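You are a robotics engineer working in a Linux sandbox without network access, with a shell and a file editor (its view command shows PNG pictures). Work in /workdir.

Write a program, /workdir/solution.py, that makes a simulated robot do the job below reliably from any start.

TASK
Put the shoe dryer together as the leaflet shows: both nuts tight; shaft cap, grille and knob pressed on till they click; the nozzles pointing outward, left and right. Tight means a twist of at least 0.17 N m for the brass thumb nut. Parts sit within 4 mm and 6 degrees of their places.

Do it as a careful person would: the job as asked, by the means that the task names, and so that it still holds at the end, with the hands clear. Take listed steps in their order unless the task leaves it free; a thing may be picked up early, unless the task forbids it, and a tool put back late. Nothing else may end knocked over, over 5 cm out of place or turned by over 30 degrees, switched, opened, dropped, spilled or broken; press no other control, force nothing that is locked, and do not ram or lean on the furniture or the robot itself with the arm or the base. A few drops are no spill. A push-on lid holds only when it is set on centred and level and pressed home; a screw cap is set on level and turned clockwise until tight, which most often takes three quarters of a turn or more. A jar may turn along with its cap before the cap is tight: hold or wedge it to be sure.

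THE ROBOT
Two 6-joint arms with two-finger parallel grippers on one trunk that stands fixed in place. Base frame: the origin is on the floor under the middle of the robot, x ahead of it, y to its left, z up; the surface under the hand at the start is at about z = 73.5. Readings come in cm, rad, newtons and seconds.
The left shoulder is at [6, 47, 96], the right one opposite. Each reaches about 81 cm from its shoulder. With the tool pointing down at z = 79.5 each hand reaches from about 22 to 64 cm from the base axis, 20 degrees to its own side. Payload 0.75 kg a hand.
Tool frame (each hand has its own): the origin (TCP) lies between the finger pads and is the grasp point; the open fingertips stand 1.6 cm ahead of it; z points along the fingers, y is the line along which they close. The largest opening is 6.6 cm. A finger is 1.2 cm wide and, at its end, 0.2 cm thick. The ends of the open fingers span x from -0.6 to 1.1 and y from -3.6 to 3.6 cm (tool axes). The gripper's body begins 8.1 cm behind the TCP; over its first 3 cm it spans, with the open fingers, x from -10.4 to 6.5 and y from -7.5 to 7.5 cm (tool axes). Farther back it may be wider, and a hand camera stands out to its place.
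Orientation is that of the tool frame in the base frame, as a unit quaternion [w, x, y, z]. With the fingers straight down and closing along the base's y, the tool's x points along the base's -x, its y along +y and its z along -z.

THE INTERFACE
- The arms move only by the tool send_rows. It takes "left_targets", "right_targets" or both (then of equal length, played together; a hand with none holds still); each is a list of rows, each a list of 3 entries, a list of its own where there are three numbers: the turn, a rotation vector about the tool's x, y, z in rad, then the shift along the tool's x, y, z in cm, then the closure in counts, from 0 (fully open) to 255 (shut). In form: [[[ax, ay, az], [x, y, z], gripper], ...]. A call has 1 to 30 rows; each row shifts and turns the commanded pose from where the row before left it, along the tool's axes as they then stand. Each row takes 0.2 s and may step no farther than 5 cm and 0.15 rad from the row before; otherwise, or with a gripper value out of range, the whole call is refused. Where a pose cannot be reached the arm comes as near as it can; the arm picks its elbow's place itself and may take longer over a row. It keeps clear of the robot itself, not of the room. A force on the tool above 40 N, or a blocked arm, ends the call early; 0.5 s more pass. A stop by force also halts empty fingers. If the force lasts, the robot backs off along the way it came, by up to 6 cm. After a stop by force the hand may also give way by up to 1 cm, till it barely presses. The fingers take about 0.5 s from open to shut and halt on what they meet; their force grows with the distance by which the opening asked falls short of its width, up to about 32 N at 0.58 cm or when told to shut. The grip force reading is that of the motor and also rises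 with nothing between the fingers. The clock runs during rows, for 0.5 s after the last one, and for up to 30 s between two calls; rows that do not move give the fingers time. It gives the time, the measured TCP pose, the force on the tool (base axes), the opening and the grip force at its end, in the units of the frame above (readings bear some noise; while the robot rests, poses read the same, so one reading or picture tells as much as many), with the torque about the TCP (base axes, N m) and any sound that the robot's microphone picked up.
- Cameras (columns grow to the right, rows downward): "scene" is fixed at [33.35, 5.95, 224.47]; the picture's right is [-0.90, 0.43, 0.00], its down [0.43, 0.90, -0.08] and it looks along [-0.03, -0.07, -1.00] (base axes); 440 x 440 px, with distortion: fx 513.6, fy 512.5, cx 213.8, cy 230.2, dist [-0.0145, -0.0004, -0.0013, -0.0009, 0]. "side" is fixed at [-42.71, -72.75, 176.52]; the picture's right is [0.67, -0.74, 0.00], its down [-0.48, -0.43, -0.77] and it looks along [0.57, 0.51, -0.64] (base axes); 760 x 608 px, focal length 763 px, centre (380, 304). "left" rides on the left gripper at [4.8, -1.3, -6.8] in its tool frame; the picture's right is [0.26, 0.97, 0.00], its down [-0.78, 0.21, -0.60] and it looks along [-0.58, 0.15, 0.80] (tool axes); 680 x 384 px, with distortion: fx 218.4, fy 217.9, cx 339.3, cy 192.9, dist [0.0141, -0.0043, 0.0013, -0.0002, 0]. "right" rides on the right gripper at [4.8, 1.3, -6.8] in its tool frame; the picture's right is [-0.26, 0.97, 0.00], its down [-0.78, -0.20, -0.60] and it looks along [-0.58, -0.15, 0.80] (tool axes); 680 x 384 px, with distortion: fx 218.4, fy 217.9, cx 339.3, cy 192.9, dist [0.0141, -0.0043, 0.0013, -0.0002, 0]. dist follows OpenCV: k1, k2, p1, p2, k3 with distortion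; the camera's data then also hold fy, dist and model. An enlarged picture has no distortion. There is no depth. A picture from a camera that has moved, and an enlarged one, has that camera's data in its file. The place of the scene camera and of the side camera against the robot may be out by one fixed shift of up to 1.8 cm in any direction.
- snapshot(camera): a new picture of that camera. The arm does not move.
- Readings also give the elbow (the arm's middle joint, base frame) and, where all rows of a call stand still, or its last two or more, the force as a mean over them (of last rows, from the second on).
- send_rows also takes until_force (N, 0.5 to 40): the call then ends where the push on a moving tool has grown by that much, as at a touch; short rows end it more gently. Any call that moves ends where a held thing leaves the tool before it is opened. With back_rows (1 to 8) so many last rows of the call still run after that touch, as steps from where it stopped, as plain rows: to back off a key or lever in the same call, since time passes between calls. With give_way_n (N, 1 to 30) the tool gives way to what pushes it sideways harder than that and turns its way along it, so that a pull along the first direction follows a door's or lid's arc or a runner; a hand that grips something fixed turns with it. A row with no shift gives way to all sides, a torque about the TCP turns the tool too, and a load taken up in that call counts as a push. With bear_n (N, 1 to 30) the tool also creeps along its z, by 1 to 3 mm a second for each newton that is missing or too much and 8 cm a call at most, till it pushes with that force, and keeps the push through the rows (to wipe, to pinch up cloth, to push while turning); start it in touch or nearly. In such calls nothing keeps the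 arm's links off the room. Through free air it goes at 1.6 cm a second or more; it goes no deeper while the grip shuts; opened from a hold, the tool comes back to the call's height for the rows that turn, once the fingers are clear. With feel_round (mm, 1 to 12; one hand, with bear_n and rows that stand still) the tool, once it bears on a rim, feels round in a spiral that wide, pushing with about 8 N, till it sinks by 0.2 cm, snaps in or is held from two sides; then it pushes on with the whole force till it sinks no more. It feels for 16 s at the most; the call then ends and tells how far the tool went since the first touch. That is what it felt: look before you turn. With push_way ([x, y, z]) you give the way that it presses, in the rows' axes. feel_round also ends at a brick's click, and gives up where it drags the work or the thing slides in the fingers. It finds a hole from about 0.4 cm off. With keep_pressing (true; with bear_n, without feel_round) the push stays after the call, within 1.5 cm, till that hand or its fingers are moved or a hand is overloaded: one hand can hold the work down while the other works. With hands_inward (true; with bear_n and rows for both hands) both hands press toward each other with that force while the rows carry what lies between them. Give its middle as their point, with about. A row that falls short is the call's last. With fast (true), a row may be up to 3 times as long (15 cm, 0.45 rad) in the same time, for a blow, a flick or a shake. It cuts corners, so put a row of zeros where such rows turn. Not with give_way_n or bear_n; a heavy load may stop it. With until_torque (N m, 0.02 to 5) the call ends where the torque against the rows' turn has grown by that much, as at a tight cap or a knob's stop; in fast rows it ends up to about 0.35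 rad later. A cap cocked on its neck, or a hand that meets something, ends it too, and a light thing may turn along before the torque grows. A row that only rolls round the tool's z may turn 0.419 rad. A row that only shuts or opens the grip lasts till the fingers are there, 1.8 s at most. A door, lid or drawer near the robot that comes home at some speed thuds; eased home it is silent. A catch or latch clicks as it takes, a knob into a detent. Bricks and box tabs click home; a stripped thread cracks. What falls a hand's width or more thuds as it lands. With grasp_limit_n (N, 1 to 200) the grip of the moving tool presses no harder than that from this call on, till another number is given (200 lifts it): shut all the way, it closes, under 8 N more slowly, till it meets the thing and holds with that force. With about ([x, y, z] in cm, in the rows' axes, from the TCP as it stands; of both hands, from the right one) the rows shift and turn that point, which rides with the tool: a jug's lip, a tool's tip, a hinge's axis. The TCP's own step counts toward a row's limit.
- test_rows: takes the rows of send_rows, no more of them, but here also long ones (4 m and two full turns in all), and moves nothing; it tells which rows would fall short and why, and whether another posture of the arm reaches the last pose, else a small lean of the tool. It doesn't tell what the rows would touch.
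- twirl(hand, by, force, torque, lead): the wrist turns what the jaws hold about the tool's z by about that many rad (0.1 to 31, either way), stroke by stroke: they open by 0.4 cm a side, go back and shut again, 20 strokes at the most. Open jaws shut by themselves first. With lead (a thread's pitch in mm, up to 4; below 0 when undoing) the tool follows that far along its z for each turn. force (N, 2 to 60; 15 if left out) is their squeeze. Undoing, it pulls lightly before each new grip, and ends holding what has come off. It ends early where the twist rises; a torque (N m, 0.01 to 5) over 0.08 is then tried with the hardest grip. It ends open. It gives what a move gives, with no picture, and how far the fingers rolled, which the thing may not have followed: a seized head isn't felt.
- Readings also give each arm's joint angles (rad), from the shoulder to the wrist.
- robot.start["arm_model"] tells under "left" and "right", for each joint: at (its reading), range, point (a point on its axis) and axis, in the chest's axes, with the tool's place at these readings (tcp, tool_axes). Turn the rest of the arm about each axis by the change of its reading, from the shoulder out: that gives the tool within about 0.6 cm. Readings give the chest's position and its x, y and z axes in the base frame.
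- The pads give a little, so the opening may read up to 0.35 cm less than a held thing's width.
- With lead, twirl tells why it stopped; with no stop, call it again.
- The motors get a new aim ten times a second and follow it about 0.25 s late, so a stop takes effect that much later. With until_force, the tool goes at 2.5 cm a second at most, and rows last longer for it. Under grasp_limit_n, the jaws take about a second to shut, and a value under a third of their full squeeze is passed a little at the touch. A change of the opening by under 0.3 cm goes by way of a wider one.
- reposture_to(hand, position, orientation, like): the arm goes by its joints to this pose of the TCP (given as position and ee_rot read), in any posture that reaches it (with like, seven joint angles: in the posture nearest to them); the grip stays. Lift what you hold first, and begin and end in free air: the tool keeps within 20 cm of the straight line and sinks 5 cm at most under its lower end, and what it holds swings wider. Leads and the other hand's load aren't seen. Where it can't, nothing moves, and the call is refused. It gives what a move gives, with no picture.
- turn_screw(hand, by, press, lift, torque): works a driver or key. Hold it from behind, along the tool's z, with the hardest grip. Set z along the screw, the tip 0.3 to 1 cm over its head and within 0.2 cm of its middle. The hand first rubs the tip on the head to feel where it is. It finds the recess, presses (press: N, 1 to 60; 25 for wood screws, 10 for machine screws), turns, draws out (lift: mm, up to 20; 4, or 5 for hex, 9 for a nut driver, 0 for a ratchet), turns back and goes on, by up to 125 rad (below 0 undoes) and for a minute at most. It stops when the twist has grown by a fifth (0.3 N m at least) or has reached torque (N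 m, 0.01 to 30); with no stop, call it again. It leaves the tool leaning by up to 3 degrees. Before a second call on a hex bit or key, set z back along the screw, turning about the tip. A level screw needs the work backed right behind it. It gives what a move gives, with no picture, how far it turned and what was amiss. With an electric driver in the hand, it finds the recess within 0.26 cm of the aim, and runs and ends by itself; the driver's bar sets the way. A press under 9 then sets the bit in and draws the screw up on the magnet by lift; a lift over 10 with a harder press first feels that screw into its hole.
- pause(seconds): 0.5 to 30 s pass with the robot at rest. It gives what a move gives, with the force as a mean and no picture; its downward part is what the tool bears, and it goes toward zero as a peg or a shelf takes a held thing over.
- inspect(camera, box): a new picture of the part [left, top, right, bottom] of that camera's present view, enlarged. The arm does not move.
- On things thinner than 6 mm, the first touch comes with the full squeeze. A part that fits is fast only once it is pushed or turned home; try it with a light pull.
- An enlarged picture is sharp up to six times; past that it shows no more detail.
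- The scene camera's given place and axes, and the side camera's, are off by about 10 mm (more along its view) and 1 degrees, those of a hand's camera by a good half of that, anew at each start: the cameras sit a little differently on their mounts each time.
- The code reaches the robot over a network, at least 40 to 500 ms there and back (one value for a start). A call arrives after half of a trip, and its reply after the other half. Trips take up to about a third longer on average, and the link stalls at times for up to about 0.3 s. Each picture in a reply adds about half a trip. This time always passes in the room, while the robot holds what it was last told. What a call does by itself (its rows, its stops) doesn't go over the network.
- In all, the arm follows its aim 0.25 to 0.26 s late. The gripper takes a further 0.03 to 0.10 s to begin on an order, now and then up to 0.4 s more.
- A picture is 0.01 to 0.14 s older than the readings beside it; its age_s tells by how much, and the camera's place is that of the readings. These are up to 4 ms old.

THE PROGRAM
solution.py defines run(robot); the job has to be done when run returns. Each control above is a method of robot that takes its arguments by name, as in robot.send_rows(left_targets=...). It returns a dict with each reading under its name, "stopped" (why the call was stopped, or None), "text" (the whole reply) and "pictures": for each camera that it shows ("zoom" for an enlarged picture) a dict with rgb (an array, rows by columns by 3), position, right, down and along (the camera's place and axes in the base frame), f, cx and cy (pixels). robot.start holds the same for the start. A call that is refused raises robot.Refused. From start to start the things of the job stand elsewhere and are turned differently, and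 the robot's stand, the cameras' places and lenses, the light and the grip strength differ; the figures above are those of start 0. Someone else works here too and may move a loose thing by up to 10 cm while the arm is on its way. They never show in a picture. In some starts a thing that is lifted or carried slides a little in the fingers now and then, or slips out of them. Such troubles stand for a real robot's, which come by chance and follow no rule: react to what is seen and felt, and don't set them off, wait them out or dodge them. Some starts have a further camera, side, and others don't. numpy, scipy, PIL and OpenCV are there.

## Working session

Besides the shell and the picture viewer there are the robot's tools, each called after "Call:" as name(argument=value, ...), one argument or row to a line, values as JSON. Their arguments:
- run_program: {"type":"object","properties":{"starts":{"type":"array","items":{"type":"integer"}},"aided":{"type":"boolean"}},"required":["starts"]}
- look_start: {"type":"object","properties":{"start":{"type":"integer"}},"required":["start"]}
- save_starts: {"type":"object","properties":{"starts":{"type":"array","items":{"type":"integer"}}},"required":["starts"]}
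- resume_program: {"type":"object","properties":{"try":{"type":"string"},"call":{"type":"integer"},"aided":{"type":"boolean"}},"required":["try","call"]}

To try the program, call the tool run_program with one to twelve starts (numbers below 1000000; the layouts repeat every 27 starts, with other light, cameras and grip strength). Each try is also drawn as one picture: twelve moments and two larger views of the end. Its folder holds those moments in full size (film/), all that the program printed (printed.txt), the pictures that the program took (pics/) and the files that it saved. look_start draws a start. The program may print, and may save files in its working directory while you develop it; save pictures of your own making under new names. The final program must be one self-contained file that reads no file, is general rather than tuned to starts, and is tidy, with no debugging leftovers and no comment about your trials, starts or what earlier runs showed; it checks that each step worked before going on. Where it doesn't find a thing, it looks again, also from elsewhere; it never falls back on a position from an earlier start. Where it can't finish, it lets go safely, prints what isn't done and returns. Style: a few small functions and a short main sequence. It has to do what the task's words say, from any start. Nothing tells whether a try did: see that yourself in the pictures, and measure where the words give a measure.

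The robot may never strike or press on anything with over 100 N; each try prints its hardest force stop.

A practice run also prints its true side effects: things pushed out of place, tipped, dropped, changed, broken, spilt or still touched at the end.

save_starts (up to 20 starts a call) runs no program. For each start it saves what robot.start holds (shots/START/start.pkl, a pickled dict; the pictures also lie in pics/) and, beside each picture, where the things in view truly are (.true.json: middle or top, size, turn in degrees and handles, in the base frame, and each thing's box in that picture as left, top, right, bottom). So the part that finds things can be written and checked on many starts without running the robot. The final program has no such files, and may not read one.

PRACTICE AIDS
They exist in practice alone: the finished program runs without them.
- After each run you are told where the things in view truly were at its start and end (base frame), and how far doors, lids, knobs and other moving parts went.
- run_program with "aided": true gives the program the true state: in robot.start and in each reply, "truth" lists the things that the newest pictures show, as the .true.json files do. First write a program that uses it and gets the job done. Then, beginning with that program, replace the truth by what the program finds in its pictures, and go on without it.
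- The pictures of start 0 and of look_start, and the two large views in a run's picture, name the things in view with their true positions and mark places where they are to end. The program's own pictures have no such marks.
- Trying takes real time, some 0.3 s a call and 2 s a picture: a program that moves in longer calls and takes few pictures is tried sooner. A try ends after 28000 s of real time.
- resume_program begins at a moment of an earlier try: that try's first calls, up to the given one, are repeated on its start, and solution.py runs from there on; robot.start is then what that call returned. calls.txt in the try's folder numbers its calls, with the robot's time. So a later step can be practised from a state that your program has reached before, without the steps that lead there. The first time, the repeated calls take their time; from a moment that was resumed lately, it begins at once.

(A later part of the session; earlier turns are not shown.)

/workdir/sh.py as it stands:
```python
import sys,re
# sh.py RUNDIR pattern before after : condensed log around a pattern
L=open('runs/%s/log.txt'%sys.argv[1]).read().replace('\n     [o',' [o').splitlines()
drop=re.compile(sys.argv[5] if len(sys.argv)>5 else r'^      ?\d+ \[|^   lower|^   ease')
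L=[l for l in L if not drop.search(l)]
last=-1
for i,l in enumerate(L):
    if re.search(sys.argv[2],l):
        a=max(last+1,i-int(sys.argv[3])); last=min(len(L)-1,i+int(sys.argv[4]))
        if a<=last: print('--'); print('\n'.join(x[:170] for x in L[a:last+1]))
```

```bash
cd /workdir && cat src/b_models.py && cat exp/common.py exp/on.py exp/full.py && ls exp && cat build.py
```

```text
# ---------------------------------------------------------------- the parts (cm, origin under the middle)

FEET, RIM, DECK, SPIGOT = 0.2, 6.0, 6.4, 2.0
RINGS = [(9.2, 0), (-9.2, 0)]
GUIDES = [(4.2, 0), (-4.2, 0)]
STUDS = [(0, 5.6), (0, -5.6)]
TIMER = (5.2, -5.2)
SPIGOTS = [(10.2, 4.0), (-10.2, 4.0), (10.2, -4.0), (-10.2, -4.0)]
PEGS = [(x, 0) for x in (-10.65, -3.55, 3.55, 10.65)]
MARKS = {"housing": block(1.49, 1.28, 0.4, 5.12, 1, 0.3).at((5.22, -5.3, 0)),
         "lid": circle(0.435, 0.4, -1).at((*TIMER, 0)), "nut": circle(0.32, 1.56, -1, 30)}
PLATFORM = solid((-20, 17.5), (-61, 61), (76.8, 84.2)) + rod(9, 84.2, 100).at((6, 47, 0), (6, -47, 0))


def at_height(spots, z):
    return [(x, y, z) for x, y in spots]


def pin(radius, low, high, face, shade):
    return rod(radius, low, high - 0.2, shade) + circle(face, high, 1)


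def box_shape():
    """The outside of the housing."""
    shape = rectangle(13.35, 7.45, 0.1, -1, 0.9, 0.5) + solid((-13.2, 13.2), (-7.2, 7.2), (0, 0.4))
    for k in (-1, 1):
        shape += solid((-13.0, 13.0), (k * 7.1, k * 7.5), (0.2, 5.85))
        shape += solid((k * 13.1, k * 13.5), (-7.0, 7.0), (0.2, 5.85))
    return shape


def pins_shape():
    """The studs and the timer's shaft."""
    return (pin(0.24, RIM, 7.85, 0.21, 0).at(*at_height(STUDS, 0))
            + pin(0.295, 5.2, 7.3, 0.21, -1).at((*TIMER, 0)))


def inside_shape():
    """What the open housing shows."""
    corners = [(0.79, 2.72), (0.79, 3.59), (-0.79, 3.59), (-0.79, 2.72), (-0.49, 2.72), (-0.49, 3.31),
               (0.49, 3.31), (0.49, 2.72), (0.79, 2.72)]
    guide = path(at_height(corners, 3.4), 1) + solid((-0.75, 0.75), (3.35, 3.55), (0.4, 3.3))
    return (bead(rectangle(13.3, 7.28, 5.8, 0, 0.65, 0.4), 0.16)
            + ring(2.09, 2.41, 1.5).at(*at_height(RINGS, 0))
            + guide.at(*[(x, y, 0, a) for x, y in GUIDES for a in (0, math.pi)])
            + circle(2.04, 1.53, 1) + pin(0.29, 1.7, 4.75, 0.19, -1)
            + (rod(0.79, 0.4, RIM, -1, 0.4) + circle(0.79, RIM)).at(*at_height(STUDS, 0))
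            + MARKS["housing"])


def lid_shape():
    spigot = (rod(1.3, 0.4, 2.15) + cone(1.3, 2.15, 1.19, 2.6) + ring(0.98, 1.19, 2.6) + circle(1.3, 0.4, -1))
    return (solid((-13.5, 13.5), (-7.5, 7.5), (0, 0.4)) + rectangle(13.5, 7.5, 0.4, 1, 0, 0.4)
            + circle(2.37, 0.4, -1) + circle(0.36, 0.4, -1).at(*at_height(STUDS, 0))
            + MARKS["lid"] + spigot.at(*at_height(SPIGOTS, 0)))


def filter_shape():
    window = (path([(2.8, -0.38, 0.4), (2.8, -0.38, 4.38), (0.2, -0.38, 4.38), (0.2, -0.38, 0.4)], -1, 0.2)
              + path([(0.2, -0.27, 0.4), (2.8, -0.27, 0.4)], -1))
    half = (window.at((0, 0, 0), (-3, 0, 0)) + path([(-3.17, -0.38, 4.77), (3.17, -0.38, 4.77)], 1)
            + path([(3.18, -0.3, 4.78), (3.18, 0.3, 4.78)], 1, 0.06) + path([(3.18, -0.3, 0.02), (3.18, 0.3, 0.02)], 0, 0.06)
            + path([(3.18, -0.38, 4.7), (3.18, -0.38, 0.02), (-3.18, -0.38, 0.02), (-3.18, -0.38, 4.7)]))
    half += solid((2.8, 3.2), (-0.4, 0.4), (0, 4.8))
    return (half.at((0, 0, 0, 0), (0, 0, 0, math.pi)) + solid((-3.2, 3.2), (-0.28, 0.28), (0, 4.8))
            + solid((-3.2, 3.2), (-0.4, 0.4), (4.38, 4.8)))


def grille_shape():
    rings = sum((circle(r, 1.17) for r in (2.19, 1.8, 1.59, 1.2, 0.99, 0.6)), Shape())
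    return rod(2.8, 0.28, 1.17) + circle(2.8, 0.28) + circle(2.8, 1.17) + rod(2.3, 0, 0.28) + rings


def tube_shape(height):
    shoulder = height - SPIGOT
    return (rod(1.7, 0, shoulder - 0.04, -1) + circle(1.71, 0, -1) + circle(1.68, shoulder - 0.04)
            + rod(1.3, shoulder, height - 0.3) + circle(1.14, height) + circle(1.03, height, -1))


def nozzle_shape():
    pipe, mouth = horn([(-0.03, 2.4, 1.74), (0.275, 4.1, 1.59), (1.125, 5.165, 1.484),
                        (2.67, 5.93, 1.287), (4.21, 6.455, 1.036)])
    opening = circle(0.87, 0.03, -1, 40) + circle(0.98, 0.03, 0, 40)
    return pipe + opening.moved(mouth) + rod(1.72, 0, 2.4) + circle(1.72, 0) + circle(1.4, 0)


SHAPES = {
    "housing": box_shape() + pins_shape() + inside_shape(),
    "closed housing": box_shape() + pins_shape() + lid_shape().at((0, 0, RIM)),
    "lid": lid_shape(),
    "fan": (Shape(hulls=rod(2.7, 0, 2.2).hulls) + ring(2.09, 2.7, 2.2) + ring(0.35, 0.7, 2.2)
            + circle(2.68, 0) + circle(2.7, 2.0, 1)),
    "cap": (rod(0.7, 0, 1.2, 0, 0.1) + circle(0.7, 0, 0, 40) + circle(0.7, 1.2, 0, 40)
            + cone(0.7, 1.2, 0.37, 1.5) + circle(0.37, 1.5, 1, 30)),
    "filter": filter_shape(),
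    "pot": rod(2.0, 0, 4.0) + circle(1.99, 0.05) + bead(circle(1.8, 3.97), 0.2) + Shape(hulls=rod(1.85, 4, 4.2).hulls),
    "nut": (rod(1.19, 0.66, 1.56, 0, 0.1) + circle(1.19, 0.66, 0, 50) + circle(1.17, 1.56, 0, 70) + MARKS["nut"]
            + Shape(hulls=rod(0.55, 0, 0.66).hulls)),
    "grille": grille_shape(),
    "knob": rod(1.2, 0, 1.35, 0, 0.1) + circle(1.19, 0, 0, 50) + circle(1.14, 1.46, 1, 70),
    "long tube": tube_shape(14.2),
    "short tube": tube_shape(8.2),
    "nozzle": nozzle_shape(),
    "rack": block(12.6, 2.4, 0, 0.8, 1, 0.4) + (rod(1.1, 0.8, 2.0) + circle(1.1, 2.0)).at(*at_height(PEGS, 0)),
    "stand": block(2.7, 3.8, 0, 2.4),
}


def finger_edges(width):
    """The fingers' outline as the hand camera sees it, in the tool frame."""
    shape = Shape()
    for k in (-1, 1):
        corners = [(1.49, 1.58, -1.5), (0.89, 0.15, 1.6), (0.89, 0, 1.6), (-0.12, 0, 1.6), (-2.09, 0.56, -4)]
        shape += path([(x, k * (width / 2 + y), z) for x, y, z in corners], -k, 0.12)
    return shape


FINGER = np.array([(1.6, -0.15, 0.9, 0, 0.2), (-1.5, -1.25, 1.5, 0.3, 1.6),
                   (-5.5, -2.9, 3.1, 0.7, 3.1), (-8.1, -3, 3, 0.9, 3.1)])
PALM = [((-3, 3), (-8.2, 8.2), (-11, -8)), ((-11, -3), (-2.9, 2.9), (-14.5, -9.6)),
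        ((3, 6.7), (-2.7, 2.7), (-11, -6.5)), ((-3.8, 3.8), (-3.8, 3.8), (-24, -11))]
PALM_HULLS = [solid(*spans).hulls[0] for spans in PALM]


def finger_hulls(width, margin=0.0):
    return [Hull(np.array([(x, k * (width / 2 + y), z + margin) for z, x0, x1, y0, y1 in FINGER
                           for x in (x0 - margin, x1 + margin) for y in (y0 - margin, y1 + margin)])) for k in (-1, 1)]


@functools.cache
def hand_points(width):
    """Points on the skin of the hand, in the tool frame; the fingers come first."""
    points = []
    for z in (1.6, 1.1, 0.5, -0.2, -1, -2, -3.2, -4.5, -6):
        x0, x1, y0, y1 = (np.interp(-z, -FINGER[:, 0], column) for column in FINGER.T[1:])
        points += [(x, k * (width / 2 + y), z) for x in np.linspace(x0, x1, 3) for y in (y0, y1) for k in (-1, 1)]
    for spans in PALM:
        grid = itertools.product(*[np.linspace(a, b, 2 + int((b - a) / 2.8)) for a, b in spans])
        points += [p for p in grid if any(v in span for v, span in zip(p, spans))]
    return np.array(points)


import pickle,sys,os
np.set_printoptions(precision=2,suppress=True,linewidth=200)
SHOWN=[0]; CALLS=[0]; TRUTH={}; AUDITS=[0]
NAMES={'dryer housing':'housing','dryer lid':'lid','yellow fan wheel':'fan','red shaft cap':'cap','blue filter':'filter','green charcoal pot':'pot','long air tube':'long tube','short air tube':'short tube','orange nozzle':'nozzle'}
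def audit(cell,view):
    n=cell.robot.n; tr={(t['name'],)+tuple(np.round(t['centre'])):t for k in range(n-9,n+1) for t in TRUTH.get(k,[])}
    for t in tr.values():
        k=NAMES.get(t['name']); c=np.array(t['centre'])
        if k:
            d=min([norm((x.middle()-c)[:2]) for x in cell.bench.all(k)],default=99)
            if d>(1.2 if k!='nozzle' else 1.8 if t.get('tilt',0)<5 else 3.5): print('  AUDIT',k,c,t.get('tilt',0),round(d,1))
    if AUDITS[0]<3: pickle.dump(dict(pic=view.dump,camera=view.camera,truth=list(tr.values()),start={k:v for k,v in cell.robot.start.items() if k!='pictures'}),open('over%d.pkl'%AUDITS[0],'wb'))
    AUDITS[0]+=1; show(view,*[(t.shape,t.T) for t in cell.bench.things])
def show(view,*fits):
    im=(255*(view.rgb[:,:,::-1]/255.)**0.7).astype('u1').copy()
    for shape,T in fits:
        rows=view.visible(shape,T,3000)
        if len(rows):
            _,at,n=view.project(rows,T); d,s=view.nearest_edges(at,n,rows[:,6],3)
            for a,dd,ss in zip(at,d,s): cv2.circle(im,tuple(np.round(a*4).astype(int)),3,(0,255,0) if abs(dd)<1.5 and ss>.25 else (0,0,255),-1,cv2.LINE_AA,2)
    os.makedirs('o',exist_ok=True); cv2.imwrite('o/%03d.jpg'%SHOWN[0],im); print('     [o%03d] c%d'%(SHOWN[0],CALLS[0])); SHOWN[0]+=1
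class Counted:
    def __init__(s,robot,n=0): s.r,s.n,s.start,s.Refused=robot,n,robot.start,robot.Refused
    def __getattr__(s,k):
        f=getattr(s.r,k)
        def g(**kw):
            s.n+=1; CALLS[0]=s.n; r=f(**kw); s.last=r
            for t in r.get('truth',[]): TRUTH.setdefault(s.n,[]).append(t)
            for l in r['text'].splitlines():
                if any(w in l.lower() for w in('sound','click','heard','thud','short','crack')): print('    TEXT',s.n,l[:300])
            return r
        return g
def save(cell,tag):
    b=cell.bench; slots=[s for v in SLOTS.values() for s in v]
    st=dict(n=cell.robot.n,start=cell.robot.start,cal=(cell.calibration.state,cell.calibration.cover),busy=cell.busy,ground=b.ground,table=b.table,
      things=[(t.kind,t.T,[i for i,s in enumerate(slots) if s is t.slot]) for t in b.things],
      stiction={s:a.stiction for s,a in cell.arms.items()},arms={s:(a.lag,a.closure,b.things.index(a.load) if a.load else None,a.held,a.reply) for s,a in cell.arms.items()})
    import gzip; pickle.dump(st,gzip.open(f'st_{tag}.pkl','wb',1)); print('== saved',tag,'call',cell.robot.n,flush=True)
def restore(robot,f):
    import gzip; st=pickle.load(gzip.open(f)); robot=Counted(robot,st['n']); robot.start=st['start']; cell=Cell(robot); b=cell.bench; slots=[s for v in SLOTS.values() for s in v]
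    cell.calibration.state,cell.calibration.cover=st['cal']; cell.busy,b.ground,b.table=st['busy'],st['ground'],st['table']
    for k,T,i in st['things']: b.things.append(Thing(k,T)); b.things[-1].slot=slots[i[0]] if i else None
    for s,(lag,cl,ld,held,reply) in st['arms'].items():
        a=cell.arms[s]; a.lag,a.closure,a.load,a.held=lag,cl,None if ld is None else b.things[ld],held; a.note(reply)
        if 'stiction' in st: a.stiction=st['stiction'][s]
    return cell
def logged(f):
    def run(robot):
        sys.stdout=open('log.txt','w',buffering=1)
        try: f(robot)
        except Exception:
            import traceback; traceback.print_exc(file=sys.stdout)
        finally: sys.stdout.close(); sys.stdout=sys.__stdout__
    return run
def brief(r): return ' | '.join(l for l in r['text'].splitlines() if not any(l.startswith(w) for w in('left_pos','right_pos','left_ee','right_ee','chest','left_joint','right_joint','left_elbow','right_elbow','left_mean','right_mean','left_grasp','right_grasp')))
START=int(os.getcwd().split('start')[-1]) if 'start' in os.getcwd() else -1
_fill=fill
def fill(cell,slot):
    try: _fill(cell,slot)
    except Exception:
        import traceback; traceback.print_exc(file=sys.stdout); print('Trouble: GAVE UP',slot.kind)
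        if slot.kind=='lid': raise
        try: free_hands(cell); cell.take_stock()
        except Exception: traceback.print_exc(file=sys.stdout); raise
import time
T0=time.time(); _run=run
@logged
def run(robot): _run(Counted(robot))
body.py
common.py
e1.py
e10.py
e2.py
e3.py
e4.py
e5.py
e6.py
e7.py
e8.py
e9.py
full.py
on.py
r.py
"""build.py [--final] [--upto LETTER] [extra files]: concatenate src/*.py (+extras) into solution.py"""
import sys,glob,re
a=sys.argv[1:]; final='--final' in a; a=[x for x in a if x!='--final']; upto='z'
if '--upto' in a: i=a.index('--upto'); upto=a[i+1]; del a[i:i+2]
t=''.join(open(f).read() for f in [f for f in sorted(glob.glob('/workdir/src/*.py')) if f.split('/')[-1][0]<=upto]+a)
if final: t=''.join(l for l in t.splitlines(True) if not l.rstrip().endswith('#dbg')); t=re.sub(r'\n{4,}','\n\n\n',t).rstrip()+'\n'
compile(t,'solution.py','exec'); open('/workdir/solution.py','w').write(t); print(len(t.splitlines()),'lines')
```

```bash
cd /workdir && for d in runs/029_start* runs/030_start*; do echo "== $d"; python - "$d" <<'E'
import sys,re
L=open(sys.argv[1]+'/log.txt').read().splitlines()
for i,l in enumerate(L):
    if l.startswith('MOVE lid'):
        print(l[:120]); n=0; last=None
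        for m in L[i+1:i+80]:
            if 'ease' in m: last=m
            if 'at pick' in m: print(last[:90], m)
            if m.startswith('  hold') and n<2: print(m[:110]); n+=1
            if m.startswith('Trouble'): print(m); break
            if n==2: break
E
done 2>&1 | cut -c1-170
```

```text
== runs/029_start28
MOVE lid left True 4.0 [46.77 22.8  74.95] [ 0.06 -0.5  -0.87] [ 41.48 -11.43  79.7 ]
   ease 1.16 left 0.08 [-4.5  3.   2.8] None   at pick [0.03 0.03 0.07]
  hold 0.8 222 5.09 [-0.15 -0.06 -0.03 -0.17  0.13 -0.15]
  hold 0.79 222 5.09 [-0.   -0.01  0.   -0.08  0.04 -0.03]
== runs/029_start31
MOVE lid left True 3.4 [52.93 17.75 75.05] [-0.06 -0.37 -0.93] [39.35 -9.25 79.7 ]
   ease 1.48 left 0.18 [-6.6  3.   2.7] None   at pick [ 0.16 -0.    0.07]
  hold 0.73 261 5.07 [ 0.03 -0.16  0.04  0.12  0.14  0.22]
  hold 0.83 261 5.07 [-0.02 -0.    0.   -0.02 -0.03 -0.03]
== runs/029_start46
MOVE lid left True 1.2 [47.19 40.63 75.14] [-0. -0. -1.] [39.42  6.22 79.7 ]
   ease 1.32 left 0.14 [-0.7 -0.2  2.9] None   at pick [-0.13 -0.03 -0.04]
  hold 0.77 341 5.1 [-0.01  0.14 -0.02 -0.12 -0.1   0.07]
  hold 0.73 340 5.1 [-0.02  0.    0.   -0.05 -0.05 -0.  ]
== runs/029_start47
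MOVE lid left True 1.2 [41.89 32.13 75.13] [ 0. -0. -1.] [30.65 -1.38 79.7 ]
   ease 1.45 left 0.12 [-2.9  1.2  2.5] None   at pick [ 0.11 -0.03  0.03]
  hold 0.76 377 5.1 [ 0.02  0.11  0.04  0.04 -0.34  0.16]
  hold 0.72 377 5.1 [-0.    0.    0.    0.04  0.02  0.02]
== runs/030_start29
MOVE lid left True 1.2 [50.67 38.42 75.15] [-0.  0. -1.] [37.11  7.16 79.7 ]
   ease 1.57 left 0.18 [-4.5  1.   0.6] stopped in row 4 (left hand): the force    at pick [-0.07  0.14  0.09]
  hold 0.74 352 5.09 [-0.   -0.07 -0.05 -0.16  0.11  0.03]
  hold 0.74 352 5.09 [-0.01 -0.   -0.    0.03  0.1   0.03]
== runs/030_start34
MOVE lid left True 1.3 [44.72 37.13 75.15] [-0. -0. -1.] [33.58  2.15 79.7 ]
   ease 1.41 left 0.08 [0.6 0.6 1.4] None   at pick [-0.03  0.07  0.05]
  hold 0.76 260 5.09 [-0.04 -0.01 -0.11  0.23 -0.49  0.23]
  hold 0.77 261 5.09 [-0.02 -0.   -0.    0.06  0.04 -0.  ]
== runs/030_start36
MOVE lid left True 1.9 [38.86 30.98 75.1 ] [-0.01  0.12 -0.99] [32.73 -0.73 79.7 ]
   ease 1.6 left 0.06 [ 1.5 -0.5  1.5] None   at pick [0.01 0.03 0.05]
  hold 0.75 359 5.09 [-0.05  0.02  0.05  0.11 -0.22  0.19]
Trouble: the lid is not in the fingers
MOVE lid left True 2.1 [38.08 31.4  75.1 ] [-0.01  0.12 -0.99] [32.71 -0.76 79.7 ]
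   ease 1.27 left 0.08 [-0.5 -0.3  2.5] None   at pick [ 0.03  0.07 -0.04]
  hold 0.76 356 5.07 [-0.05  0.05  0.05 -0.27 -0.29  0.13]
  hold 0.7 355 5.07 [-0.01  0.01 -0.   -0.19 -0.03 -0.13]
== runs/030_start38
MOVE lid left True 2.6 [45.37 20.64 75.28] [ 0.02 -0.26 -0.97] [35.46 -9.15 79.7 ]
   ease 1.83 left 0.1 [-2.2  1.3  1.8] None   at pick [-0.06 -0.07  0.06]
  hold 0.76 339 5.07 [ 0.11 -0.05 -0.06 -0.3  -0.43  0.11]
Trouble: the lid is not in the fingers
== runs/030_start40
MOVE lid left True 1.2 [51.33 39.33 75.15] [ 0.  0. -1.] [38.76  8.64 79.7 ]
   ease 1.72 left 0.08 [1.1 0.5 2.6] None   at pick [-0.02 -0.08  0.01]
  hold 0.76 299 5.09 [ 0.05 -0.03  0.   -0.19  0.32 -0.  ]
Trouble: the lid is not in the fingers
MOVE lid left True 1.2 [47.61 36.96 75.15] [ 0.  0. -1.] [38.83  8.61 79.7 ]
   ease 0.24 left 0.13 [-2.9  1.   2.3] None   at pick [ 0.01  0.12 -0.06]
  hold 0.79 299 5.08 [ 0.07 -0.04  0.05  0.25 -0.25  0.15]
  hold 0.76 299 5.08 [ 0.   -0.    0.    0.03  0.08 -0.01]
== runs/030_start41
MOVE lid left True 3.8 [49.61 20.06 75.32] [ 0.   -0.37 -0.93] [ 36.51 -10.7   79.7 ]
   ease 1.36 left 0.09 [-2.6  1.8  1.9] None   at pick [ 0.05 -0.03  0.07]
  hold 0.71 368 5.09 [ 0.23  0.05  0.11  0.1   0.41 -0.17]
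  hold 0.72 368 5.09 [ 0.01 -0.   -0.01  0.09  0.11  0.06]
== runs/030_start43
MOVE lid left True 1.3 [51.6  45.42 75.14] [-0. -0. -1.] [36.48  9.61 79.7 ]
   ease 1.0 left 0.14 [-2.5  0.2  2. ] None   at pick [ 0.11 -0.04  0.08]
  hold 0.77 299 5.06 [-0.01 -0.12 -0.02  0.07 -0.12  0.11]
  hold 0.75 298 5.06 [-0.01 -0.   -0.   -0.02  0.01  0.  ]
== runs/030_start49
MOVE lid left True 1.2 [46.   17.67 75.14] [ 0. -0. -1.] [36.62 -4.7  79.7 ]
   ease 1.19 left 0.08 [-3.5  2.2  1.9] None   at pick [0.07 0.   0.03]
  hold 0.76 392 5.06 [ 0.06  0.08  0.06  0.23 -0.27  0.18]
  hold 0.73 392 5.06 [-0.01  0.   -0.01 -0.04 -0.04  0.08]
== runs/030_start52
MOVE lid left True 3.7 [55.77 26.41 75.02] [-0.01 -0.37 -0.93] [41.45 -7.66 79.7 ]
   ease 0.26 left 0.27 [ 2.6  6.9 16.1] None   at pick [0.17 0.16 0.13]
  hold 0.74 293 5.06 [ 0.   -0.2  -0.07  0.36  0.18  0.17]
  hold 0.68 293 5.06 [-0.01 -0.   -0.   -0.08  0.05 -0.02]
== runs/030_start55
MOVE lid left True 2.9 [46.7  22.56 75.02] [ 0.04 -0.37 -0.93] [41.45 -7.67 79.7 ]
   ease 1.26 left 0.02 [-4.6  3.4  5.1] None   at pick [ 0.01 -0.01 -0.01]
  hold 0.74 234 5.06 [-0.08 -0.04  0.11 -0.27 -0.1  -0.28]
  hold 0.72 234 5.06 [-0.    0.   -0.01 -0.06  0.1  -0.01]
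```

```bash
cd /workdir && sed -n 1,243p src/a_geom.py | grep -n "^def \|^class \|^import\|    def " ; sed -n '/^class Hull/,/^class Shape/p' src/a_geom.py; sed -n '/^def solid/,/^def /p' src/a_geom.py | head -12; cat t20.py
```

```text
1:import collections
2:import functools
3:import itertools
4:import math
5:import re
7:import cv2
8:import numpy as np
22:def pose(place=(0, 0, 0), axes=None):
30:def turn(vector):
34:def turn_of(axes):
38:def cross(a, b):
42:def flat(x, y, z, yaw=0.0):
46:def yaw_of(T):
50:def unit(v):
54:def carry(T, points):
58:def shifted(T, shift):
62:def raised(T, height):
67:def nudged(T, step, pivot):
73:def offset(T, start, point=(0, 0, 0)):
78:def between(a, b):
84:def angle_between(a, b):
90:class Hull:
93:    def __init__(self, corners, planes=None):
102:    def moved(self, T):
106:    def gap(self, points):
109:    def hides(self, points, eye, skin=0.04):
122:class Shape:
127:    def __init__(self, edges=(), sections=(), hulls=()):
132:    def __add__(self, other):
136:    def moved(self, T):
137:        def move(rows):
141:    def at(self, *places):
145:    def corners(self):
149:    def middle(self):
153:    def radius(self):
157:    def body(self):
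162:    def contours(self, eye):
178:def circle(radius, z, shade=0, count=None):
183:def path(points, shade=0, spacing=0.25):
191:def rectangle(x, y, z, shade=0, corner=0.0, spacing=0.25):
199:def solid(*spans):
203:def block(x, y, low, high, shade=0, spacing=0.25):
210:def cone(r0, z0, r1, z1, shade=0, spacing=0.2):
218:def rod(radius, low, high, shade=0, spacing=0.2):
222:def ring(inner, outer, z):
227:def bead(edges, radius, shade=0):
233:def horn(knots, count=28):
class Hull:
    """A convex solid."""

    def __init__(self, corners, planes=None):
        if planes is None:
            hull = ConvexHull(corners)
            corners = hull.points[hull.vertices]
            planes = np.unique(hull.equations.round(5), axis=0)
        self.corners, self.planes = corners, planes
        self.middle = corners.mean(0)
        self.radius = norm(corners - self.middle, axis=1).max()

    def moved(self, T):
        normals = self.planes[:, :3] @ T[:3, :3].T
        return Hull(carry(T, self.corners), np.c_[normals, self.planes[:, 3] - normals @ T[:3, 3]])

    def gap(self, points):
        return (points @ self.planes[:, :3].T + self.planes[:, 3]).max(-1)

    def hides(self, points, eye, skin=0.04):
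        rays = eye - points
        along = np.clip(((self.middle - points) * rays).sum(1) / (rays * rays).sum(1), 0, 1)
        hidden = norm(points + along[:, None] * rays - self.middle, axis=1) < self.radius
        if hidden.any():
            height = points[hidden] @ self.planes[:, :3].T + self.planes[:, 3] + skin
            rate = rays[hidden] @ self.planes[:, :3].T
            cut = -height / np.where(abs(rate) < 1e-9, 1e-9, rate)
            enter = np.where(rate < 0, cut, 0).max(1)
            hidden[hidden] = np.maximum(enter, 0) < np.where(rate >= 0, cut, 1).min(1)
        return hidden


class Shape:
def solid(*spans):
    return Shape(hulls=[Hull(np.array(list(itertools.product(*spans)), float))])


def block(x, y, low, high, shade=0, spacing=0.25):
from dev import *
ALL=[s for v in SLOTS.values() for s in v]
def lean(T): return math.acos(-T[2,2])/DEG
def dump(B,s,slot):
    pickle.dump(([(t.kind,t.T.copy(),[i for i,x in enumerate(ALL) if x is t.slot]) for t in B.things],[i for i,x in enumerate(ALL) if x is slot][0]),open(f'v/fail{s}_{slot.kind[:3]}.pkl','wb'))
def undump(s,k):
    B=bench_of(s); th,i=load(f'v/fail{s}_{k}.pkl'); B.things=[]
    for k,T,j in th: B.things.append(Thing(k,T)); B.things[-1].slot=ALL[j[0]] if j else None
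    return B,ALL[i]
def sim(s):
    B=bench_of(s); t0=time.process_time(); H=B.housing.T
    if os.environ.get('CACHE') and os.path.exists(f'v/site{s}.pkl'):
        site,h=load(f'v/site{s}.pkl'); site=H if np.allclose(site,H) else site
    else: site=B.best_site(); h=0; pickle.dump((site,h),open(f'v/site{s}.pkl','wb'))
    txt=f'{s}: H({H[0,3]:.0f},{H[1,3]:.0f})->({site[0,3]:.0f},{site[1,3]:.0f}) h={h:.0f} [{time.process_time()-t0:.0f}s]'; n=0; dumped=set()
    if site is not H:
        B.reserved=B.swept(site)
        for k in range(10):
            way=[t for t in B.loose() if B.in_path(site,carry(t.T,t.shape.corners))]
            if not way: break
            m=cheapest(B.aside(t,[]) for t in way)
            if m.thing is None or m.cost==np.inf: txt+=' CANNOT CLEAR '+str([t.kind for t in way]); break
            m.thing.T=m.goal; txt+=f' ~{m.thing.kind}'; n+=1
        m=B.tugs(site,B.terrain()); txt+=f' tug {m.side[0]}{m.cost:.0f} |'; B.housing.T=site; B.reserved=[]
    for name,slots in SLOTS.items():
        for slot in B.in_order(slots):
            if not B.loose(slot.kind): txt+=' none:'+slot.kind; continue
            for k in range(4):
                m=B.next_move(slot)
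                if (m.cost==np.inf or m.slot is not slot) and slot.kind not in dumped: dump(B,s,slot); dumped|={slot.kind} if m.cost==np.inf or k else set()
                if m.cost==np.inf: txt+=f' FAIL:{slot.kind}'; break
                m.thing.T=m.goal
                if m.slot is slot: m.thing.slot=slot; txt+=f' {m.side[0]}{lean(m.pick):.0f}'+(f'(c{m.cost:.0f})' if m.cost>12 else ''); break
                txt+=f' {"^" if m.slot else "~"}{m.thing.kind}'; n+=1
            else: txt+=' LOOP:'+slot.kind
            if not B.fitted(slot): t=B.loose(slot.kind)[0]; t.slot=slot; t.T=B.housing.T@slot.place
            if slot.kind=='nut':
                t=B.fitted(slot); c=B.strokes(t.T,B.terrain(t)); txt+=f'[{c[0]:.0f},{c[3]:.1f}]'
    print(txt,f'extra={n} {time.process_time()-t0:.0f}s',flush=True)
if __name__=='__main__':
    for s in sys.argv[1:]: sim(int(s))
```

```bash
cd /workdir && python sh.py runs/030_start43 "do not get round" 9 0 "\[o" | cut -c1-150 | head -70; sed -n 9,21p src/a_geom.py
```

```text
from scipy.interpolate import CubicSpline
from scipy.spatial import ConvexHull
from scipy.spatial.transform import Rotation

TABLE = 73.5
UP = np.array([0.0, 0.0, 1.0])
DEG = math.pi / 180
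inv = np.linalg.inv
norm = np.linalg.norm


# ---------------------------------------------------------------- poses
Traceback (most recent call last):
  File "/workdir/sh.py", line 3, in <module>
    L=open('runs/%s/log.txt'%sys.argv[1]).read().replace('\n     [o',' [o').splitlines()
      ~~~~^^^^^^^^^^^^^^^^^^^^^^^^^^^^^^^
FileNotFoundError: [Errno 2] No such file or directory: 'runs/runs/030_start43/log.txt'
```

```bash
cd /workdir && python sh.py 030_start43 "do not get round" 8 0 | cut -c1-150 | head -70
```

```text
--
  housing 0.81 53 [-0.1  -0.03 -0.03] [-0.12  0.08  0.2 ] [o257] c1134
  track short tube 0.68 192 [ 0.2  -0.19 -0.29] [ 1.55  0.64 -0.3 ] [o258] c1135
  FINAL short tube False [ 0.26 -0.15 -0.26  0.29  0.07 -0.  ]
== done short tube call 1135 cpu 258 wall 1898
MOVE nozzle right True 11.0 [ 66.16 -22.06  76.25] [ 0.55 -0.2  -0.81] [41.14 19.06 92.  ]
  travel right [ 63.42 -21.06  81.28] risk 0.9 26
  track nozzle 0.67 137 [ 0.15 -0.13 -0.51] [-6.05 -2.74 -1.45] [o259] c1137
  track nozzle 0.68 130 [-0.1  -0.   -0.04] [ 0.27 -0.91  0.64] [o260] c1139
Trouble: the fingers do not get round the nozzle
--
  AUDIT long tube [42.5 -0.3 87.2] 0 1.2
  AUDIT long tube [40.1 20.  87.2] 0 1.4
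  AUDIT short tube [32.1 19.  84.2] 0 1.3
  AUDIT cap [37.4  9.4 78.5] 0 1.2 [o262] c1154
MOVE nozzle right True 11.0 [ 65.58 -22.42  75.94] [ 0.56 -0.2  -0.81] [41.14 19.06 92.  ]
  travel right [ 62.81 -21.42  80.96] risk 0.9 26
  track nozzle 0.68 189 [-0.12 -0.08 -0.42] [-5.75 -5.03 -0.54] [o263] c1157
  track nozzle 0.64 138 [ 0.07 -0.06 -0.02] [-1.21 -0.72 -0.73] [o264] c1159
Trouble: the fingers do not get round the nozzle
--
  AUDIT long tube [42.5 -0.3 87.2] 0 1.2
  AUDIT long tube [40.1 20.  87.2] 0 1.4
  AUDIT short tube [32.1 19.  84.2] 0 1.3
  AUDIT cap [37.4  9.4 78.5] 0 1.2 [o266] c1175
MOVE nozzle right True 12.2 [ 64.73 -23.24  75.78] [ 0.6  -0.18 -0.78] [41.14 19.06 92.  ]
  travel right [ 61.89 -22.4   80.49] risk 0.9 26
  track nozzle 0.62 125 [-0.09 -0.22 -0.65] [-6.32 -0.33 -3.1 ] [o267] c1178
  track nozzle 0.61 131 [ 0.05  0.01 -0.04] [-2.6  -2.91 -1.17] [o268] c1180
Trouble: the fingers do not get round the nozzle
--
  AUDIT long tube [42.5 -0.3 87.2] 0 1.2
  AUDIT long tube [40.1 20.  87.2] 0 1.4
  AUDIT short tube [32.1 19.  84.2] 0 1.3
  AUDIT cap [37.4  9.4 78.5] 0 1.2 [o270] c1196
MOVE nozzle right True 12.3 [ 65.29 -22.88  76.13] [ 0.6  -0.17 -0.78] [41.14 19.06 92.  ]
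  travel right [ 62.46 -22.06  80.85] risk 0.9 26
  track nozzle 0.64 143 [ 0.08 -0.23 -0.7 ] [-7.22  0.58 -4.52] [o271] c1198
  track nozzle 0.68 131 [-0.   -0.05 -0.01] [ 0.38 -0.26  0.08] [o272] c1200
Trouble: the fingers do not get round the nozzle
--
  AUDIT long tube [42.5 -0.3 87.2] 0 1.2
  AUDIT long tube [40.1 20.  87.2] 0 1.4
  AUDIT short tube [32.1 19.  84.2] 0 1.3
  AUDIT cap [37.4  9.4 78.5] 0 1.2 [o274] c1215
MOVE nozzle right True 15.3 [ 64.72 -23.24  75.78] [ 0.6  -0.18 -0.78] [41.14 19.06 92.  ]
  travel right [ 61.89 -22.41  80.49] risk 0.9 26
  track nozzle 0.6 130 [-0.11 -0.21 -0.68] [-6.54 -0.49 -3.22] [o275] c1218
  track nozzle 0.59 119 [ 0.03 -0.07 -0.06] [-1.01 -0.77 -0.52] [o276] c1220
Trouble: the fingers do not get round the nozzle
--
  AUDIT long tube [42.5 -0.3 87.2] 0 1.2
  AUDIT long tube [40.1 20.  87.2] 0 1.4
  AUDIT short tube [32.1 19.  84.2] 0 1.3
  AUDIT cap [37.4  9.4 78.5] 0 1.2 [o278] c1235
MOVE nozzle right True 15.6 [ 65.16 -22.92  76.11] [ 0.72 -0.09 -0.69] [41.14 19.06 92.  ]
  travel right [ 61.55 -22.46  80.58] risk 0.9 26
  track nozzle 0.61 141 [ 0.06 -0.22 -0.66] [-5.6   2.27 -4.41] [o279] c1237
  track nozzle 0.65 137 [ 0.05 -0.05  0.02] [-0.93 -1.25 -0.31] [o280] c1239
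Trouble: the fingers do not get round the nozzle
```

```bash
cd /workdir && cat sh.py; awk '/== done short tube call 1135/{f=1} f' runs/030_start43/log.txt | grep -n "ease\|MOVE\|Trouble\|at pick\|hold" | head -44 | cut -c1-130
```

```text
import sys,re
# sh.py RUNDIR pattern before after : condensed log around a pattern
L=open('runs/%s/log.txt'%sys.argv[1]).read().replace('\n     [o',' [o').splitlines()
drop=re.compile(sys.argv[5] if len(sys.argv)>5 else r'^      ?\d+ \[|^   lower|^   ease')
L=[l for l in L if not drop.search(l)]
last=-1
for i,l in enumerate(L):
    if re.search(sys.argv[2],l):
        a=max(last+1,i-int(sys.argv[3])); last=min(len(L)-1,i+int(sys.argv[4]))
        if a<=last: print('--'); print('\n'.join(x[:170] for x in L[a:last+1]))
2:MOVE nozzle right True 11.0 [ 66.16 -22.06  76.25] [ 0.55 -0.2  -0.81] [41.14 19.06 92.  ]
8:   ease 2.11 left 0.74 [0.  1.1 3.2] stopped in row 5 (right hand): the force
9:   ease 0.74 left 0.87 [-4.8 -3.8  1.7] stopped in row 2 (right hand): the force
10:Trouble: the fingers do not get round the nozzle
29:MOVE nozzle right True 11.0 [ 65.58 -22.42  75.94] [ 0.56 -0.2  -0.81] [41.14 19.06 92.  ]
35:   ease 1.42 left 0.94 [4.2 4.6 4.1] stopped in row 3 (right hand): the force
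36:   ease 0.94 left 0.72 [4.  4.  2.6] stopped in row 2 (right hand): the force
37:Trouble: the fingers do not get round the nozzle
56:MOVE nozzle right True 12.2 [ 64.73 -23.24  75.78] [ 0.6  -0.18 -0.78] [41.14 19.06 92.  ]
62:   ease 1.59 left 1.27 [5.1 6.  2.9] stopped in row 4 (right hand): the force
63:   ease 1.27 left 1.14 [5.2 3.4 1.2] stopped in row 3 (right hand): the force
64:Trouble: the fingers do not get round the nozzle
83:MOVE nozzle right True 12.3 [ 65.29 -22.88  76.13] [ 0.6  -0.17 -0.78] [41.14 19.06 92.  ]
89:   ease 1.76 left 0.8 [2.  2.1 2.6] stopped in row 4 (right hand): the force
90:   ease 0.8 left 0.77 [3.  3.5 2.7] stopped in row 2 (right hand): the force
91:Trouble: the fingers do not get round the nozzle
110:MOVE nozzle right True 15.3 [ 64.72 -23.24  75.78] [ 0.6  -0.18 -0.78] [41.14 19.06 92.  ]
116:   ease 1.4 left 1.24 [ 3.4  1.5 -0.3] stopped in row 3 (right hand): the force
117:Trouble: the fingers do not get round the nozzle
136:MOVE nozzle right True 15.6 [ 65.16 -22.92  76.11] [ 0.72 -0.09 -0.69] [41.14 19.06 92.  ]
142:   ease 1.43 left 0.83 [4.1 3.3 0.4] stopped in row 3 (right hand): the force
143:   ease 0.83 left 0.74 [0.5 0.  1.4] stopped in row 2 (right hand): the force
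144:Trouble: the fingers do not get round the nozzle
163:MOVE nozzle right True 9.8 [ 38.29 -14.08  75.77] [ 0.14 -0.02 -0.99] [35.33 -2.07 86.  ]
169:   ease 1.67 left 0.09 [-2.6 -2.2  1.7] None
170:  at pick [-0.03 -0.01 -0.09]
171:  hold 0.72 125 3.27 [ 0.11 -0.03 -0.12  0.3  -0.96 -1.04]
176:  hold 0.75 125 3.27 [-0.02 -0.01  0.04 -0.11 -0.79 -0.37]
180:  hold 0.76 125 3.27 [-0.    0.    0.01  0.08 -0.32  0.14]
204:  hold 0.76 125 3.27 [ 0.01  0.02 -0.05 -0.33  0.38 -0.71]
212:MOVE nozzle left True 6.0 [35.58 -2.05 88.37] [ 0.26  0.03 -0.97] [41.19 19.06 92.  ]
219:   ease 1.4 left 0.18 [-1.8  2.8  0. ] None
220:  at pick [ 0.16  0.05 -0.07]
221:  hold 0.7 123 3.27 [-0.04  0.08 -0.14  0.38 -0.74  0.61]
226:  hold 0.75 123 3.27 [-0.   -0.01  0.01  0.22 -0.08  0.38]
230:  hold 0.74 123 3.27 [-0.01  0.01  0.02  0.   -0.31  0.1 ]
251:  hold 0.74 123 3.27 [ 0.01  0.01 -0.01 -0.06  0.03  0.07]
260:MOVE nozzle right True 10.4 [ 33.6  -23.86  76.66] [ 0.03 -0.77 -0.64] [33.24 18.21 86.  ]
267:   ease 1.04 left 0.1 [ 2.5  4.  -2.6] None
268:  at pick [-0.06 -0.05  0.06]
269:  hold 0.79 93 3.25 [ 0.09 -0.08 -0.26 -0.08  1.45 -0.18]
274:  hold 0.8 93 3.24 [ 0.01  0.    0.   -0.26 -0.02 -0.03]
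278:  hold 0.77 93 3.24 [ 0.01  0.01  0.01 -0.39 -0.18  0.03]
293:  hold 0.79 117 3.16 [ -0.23  -0.01   0.18   0.02 -10.25  -0.18]
```

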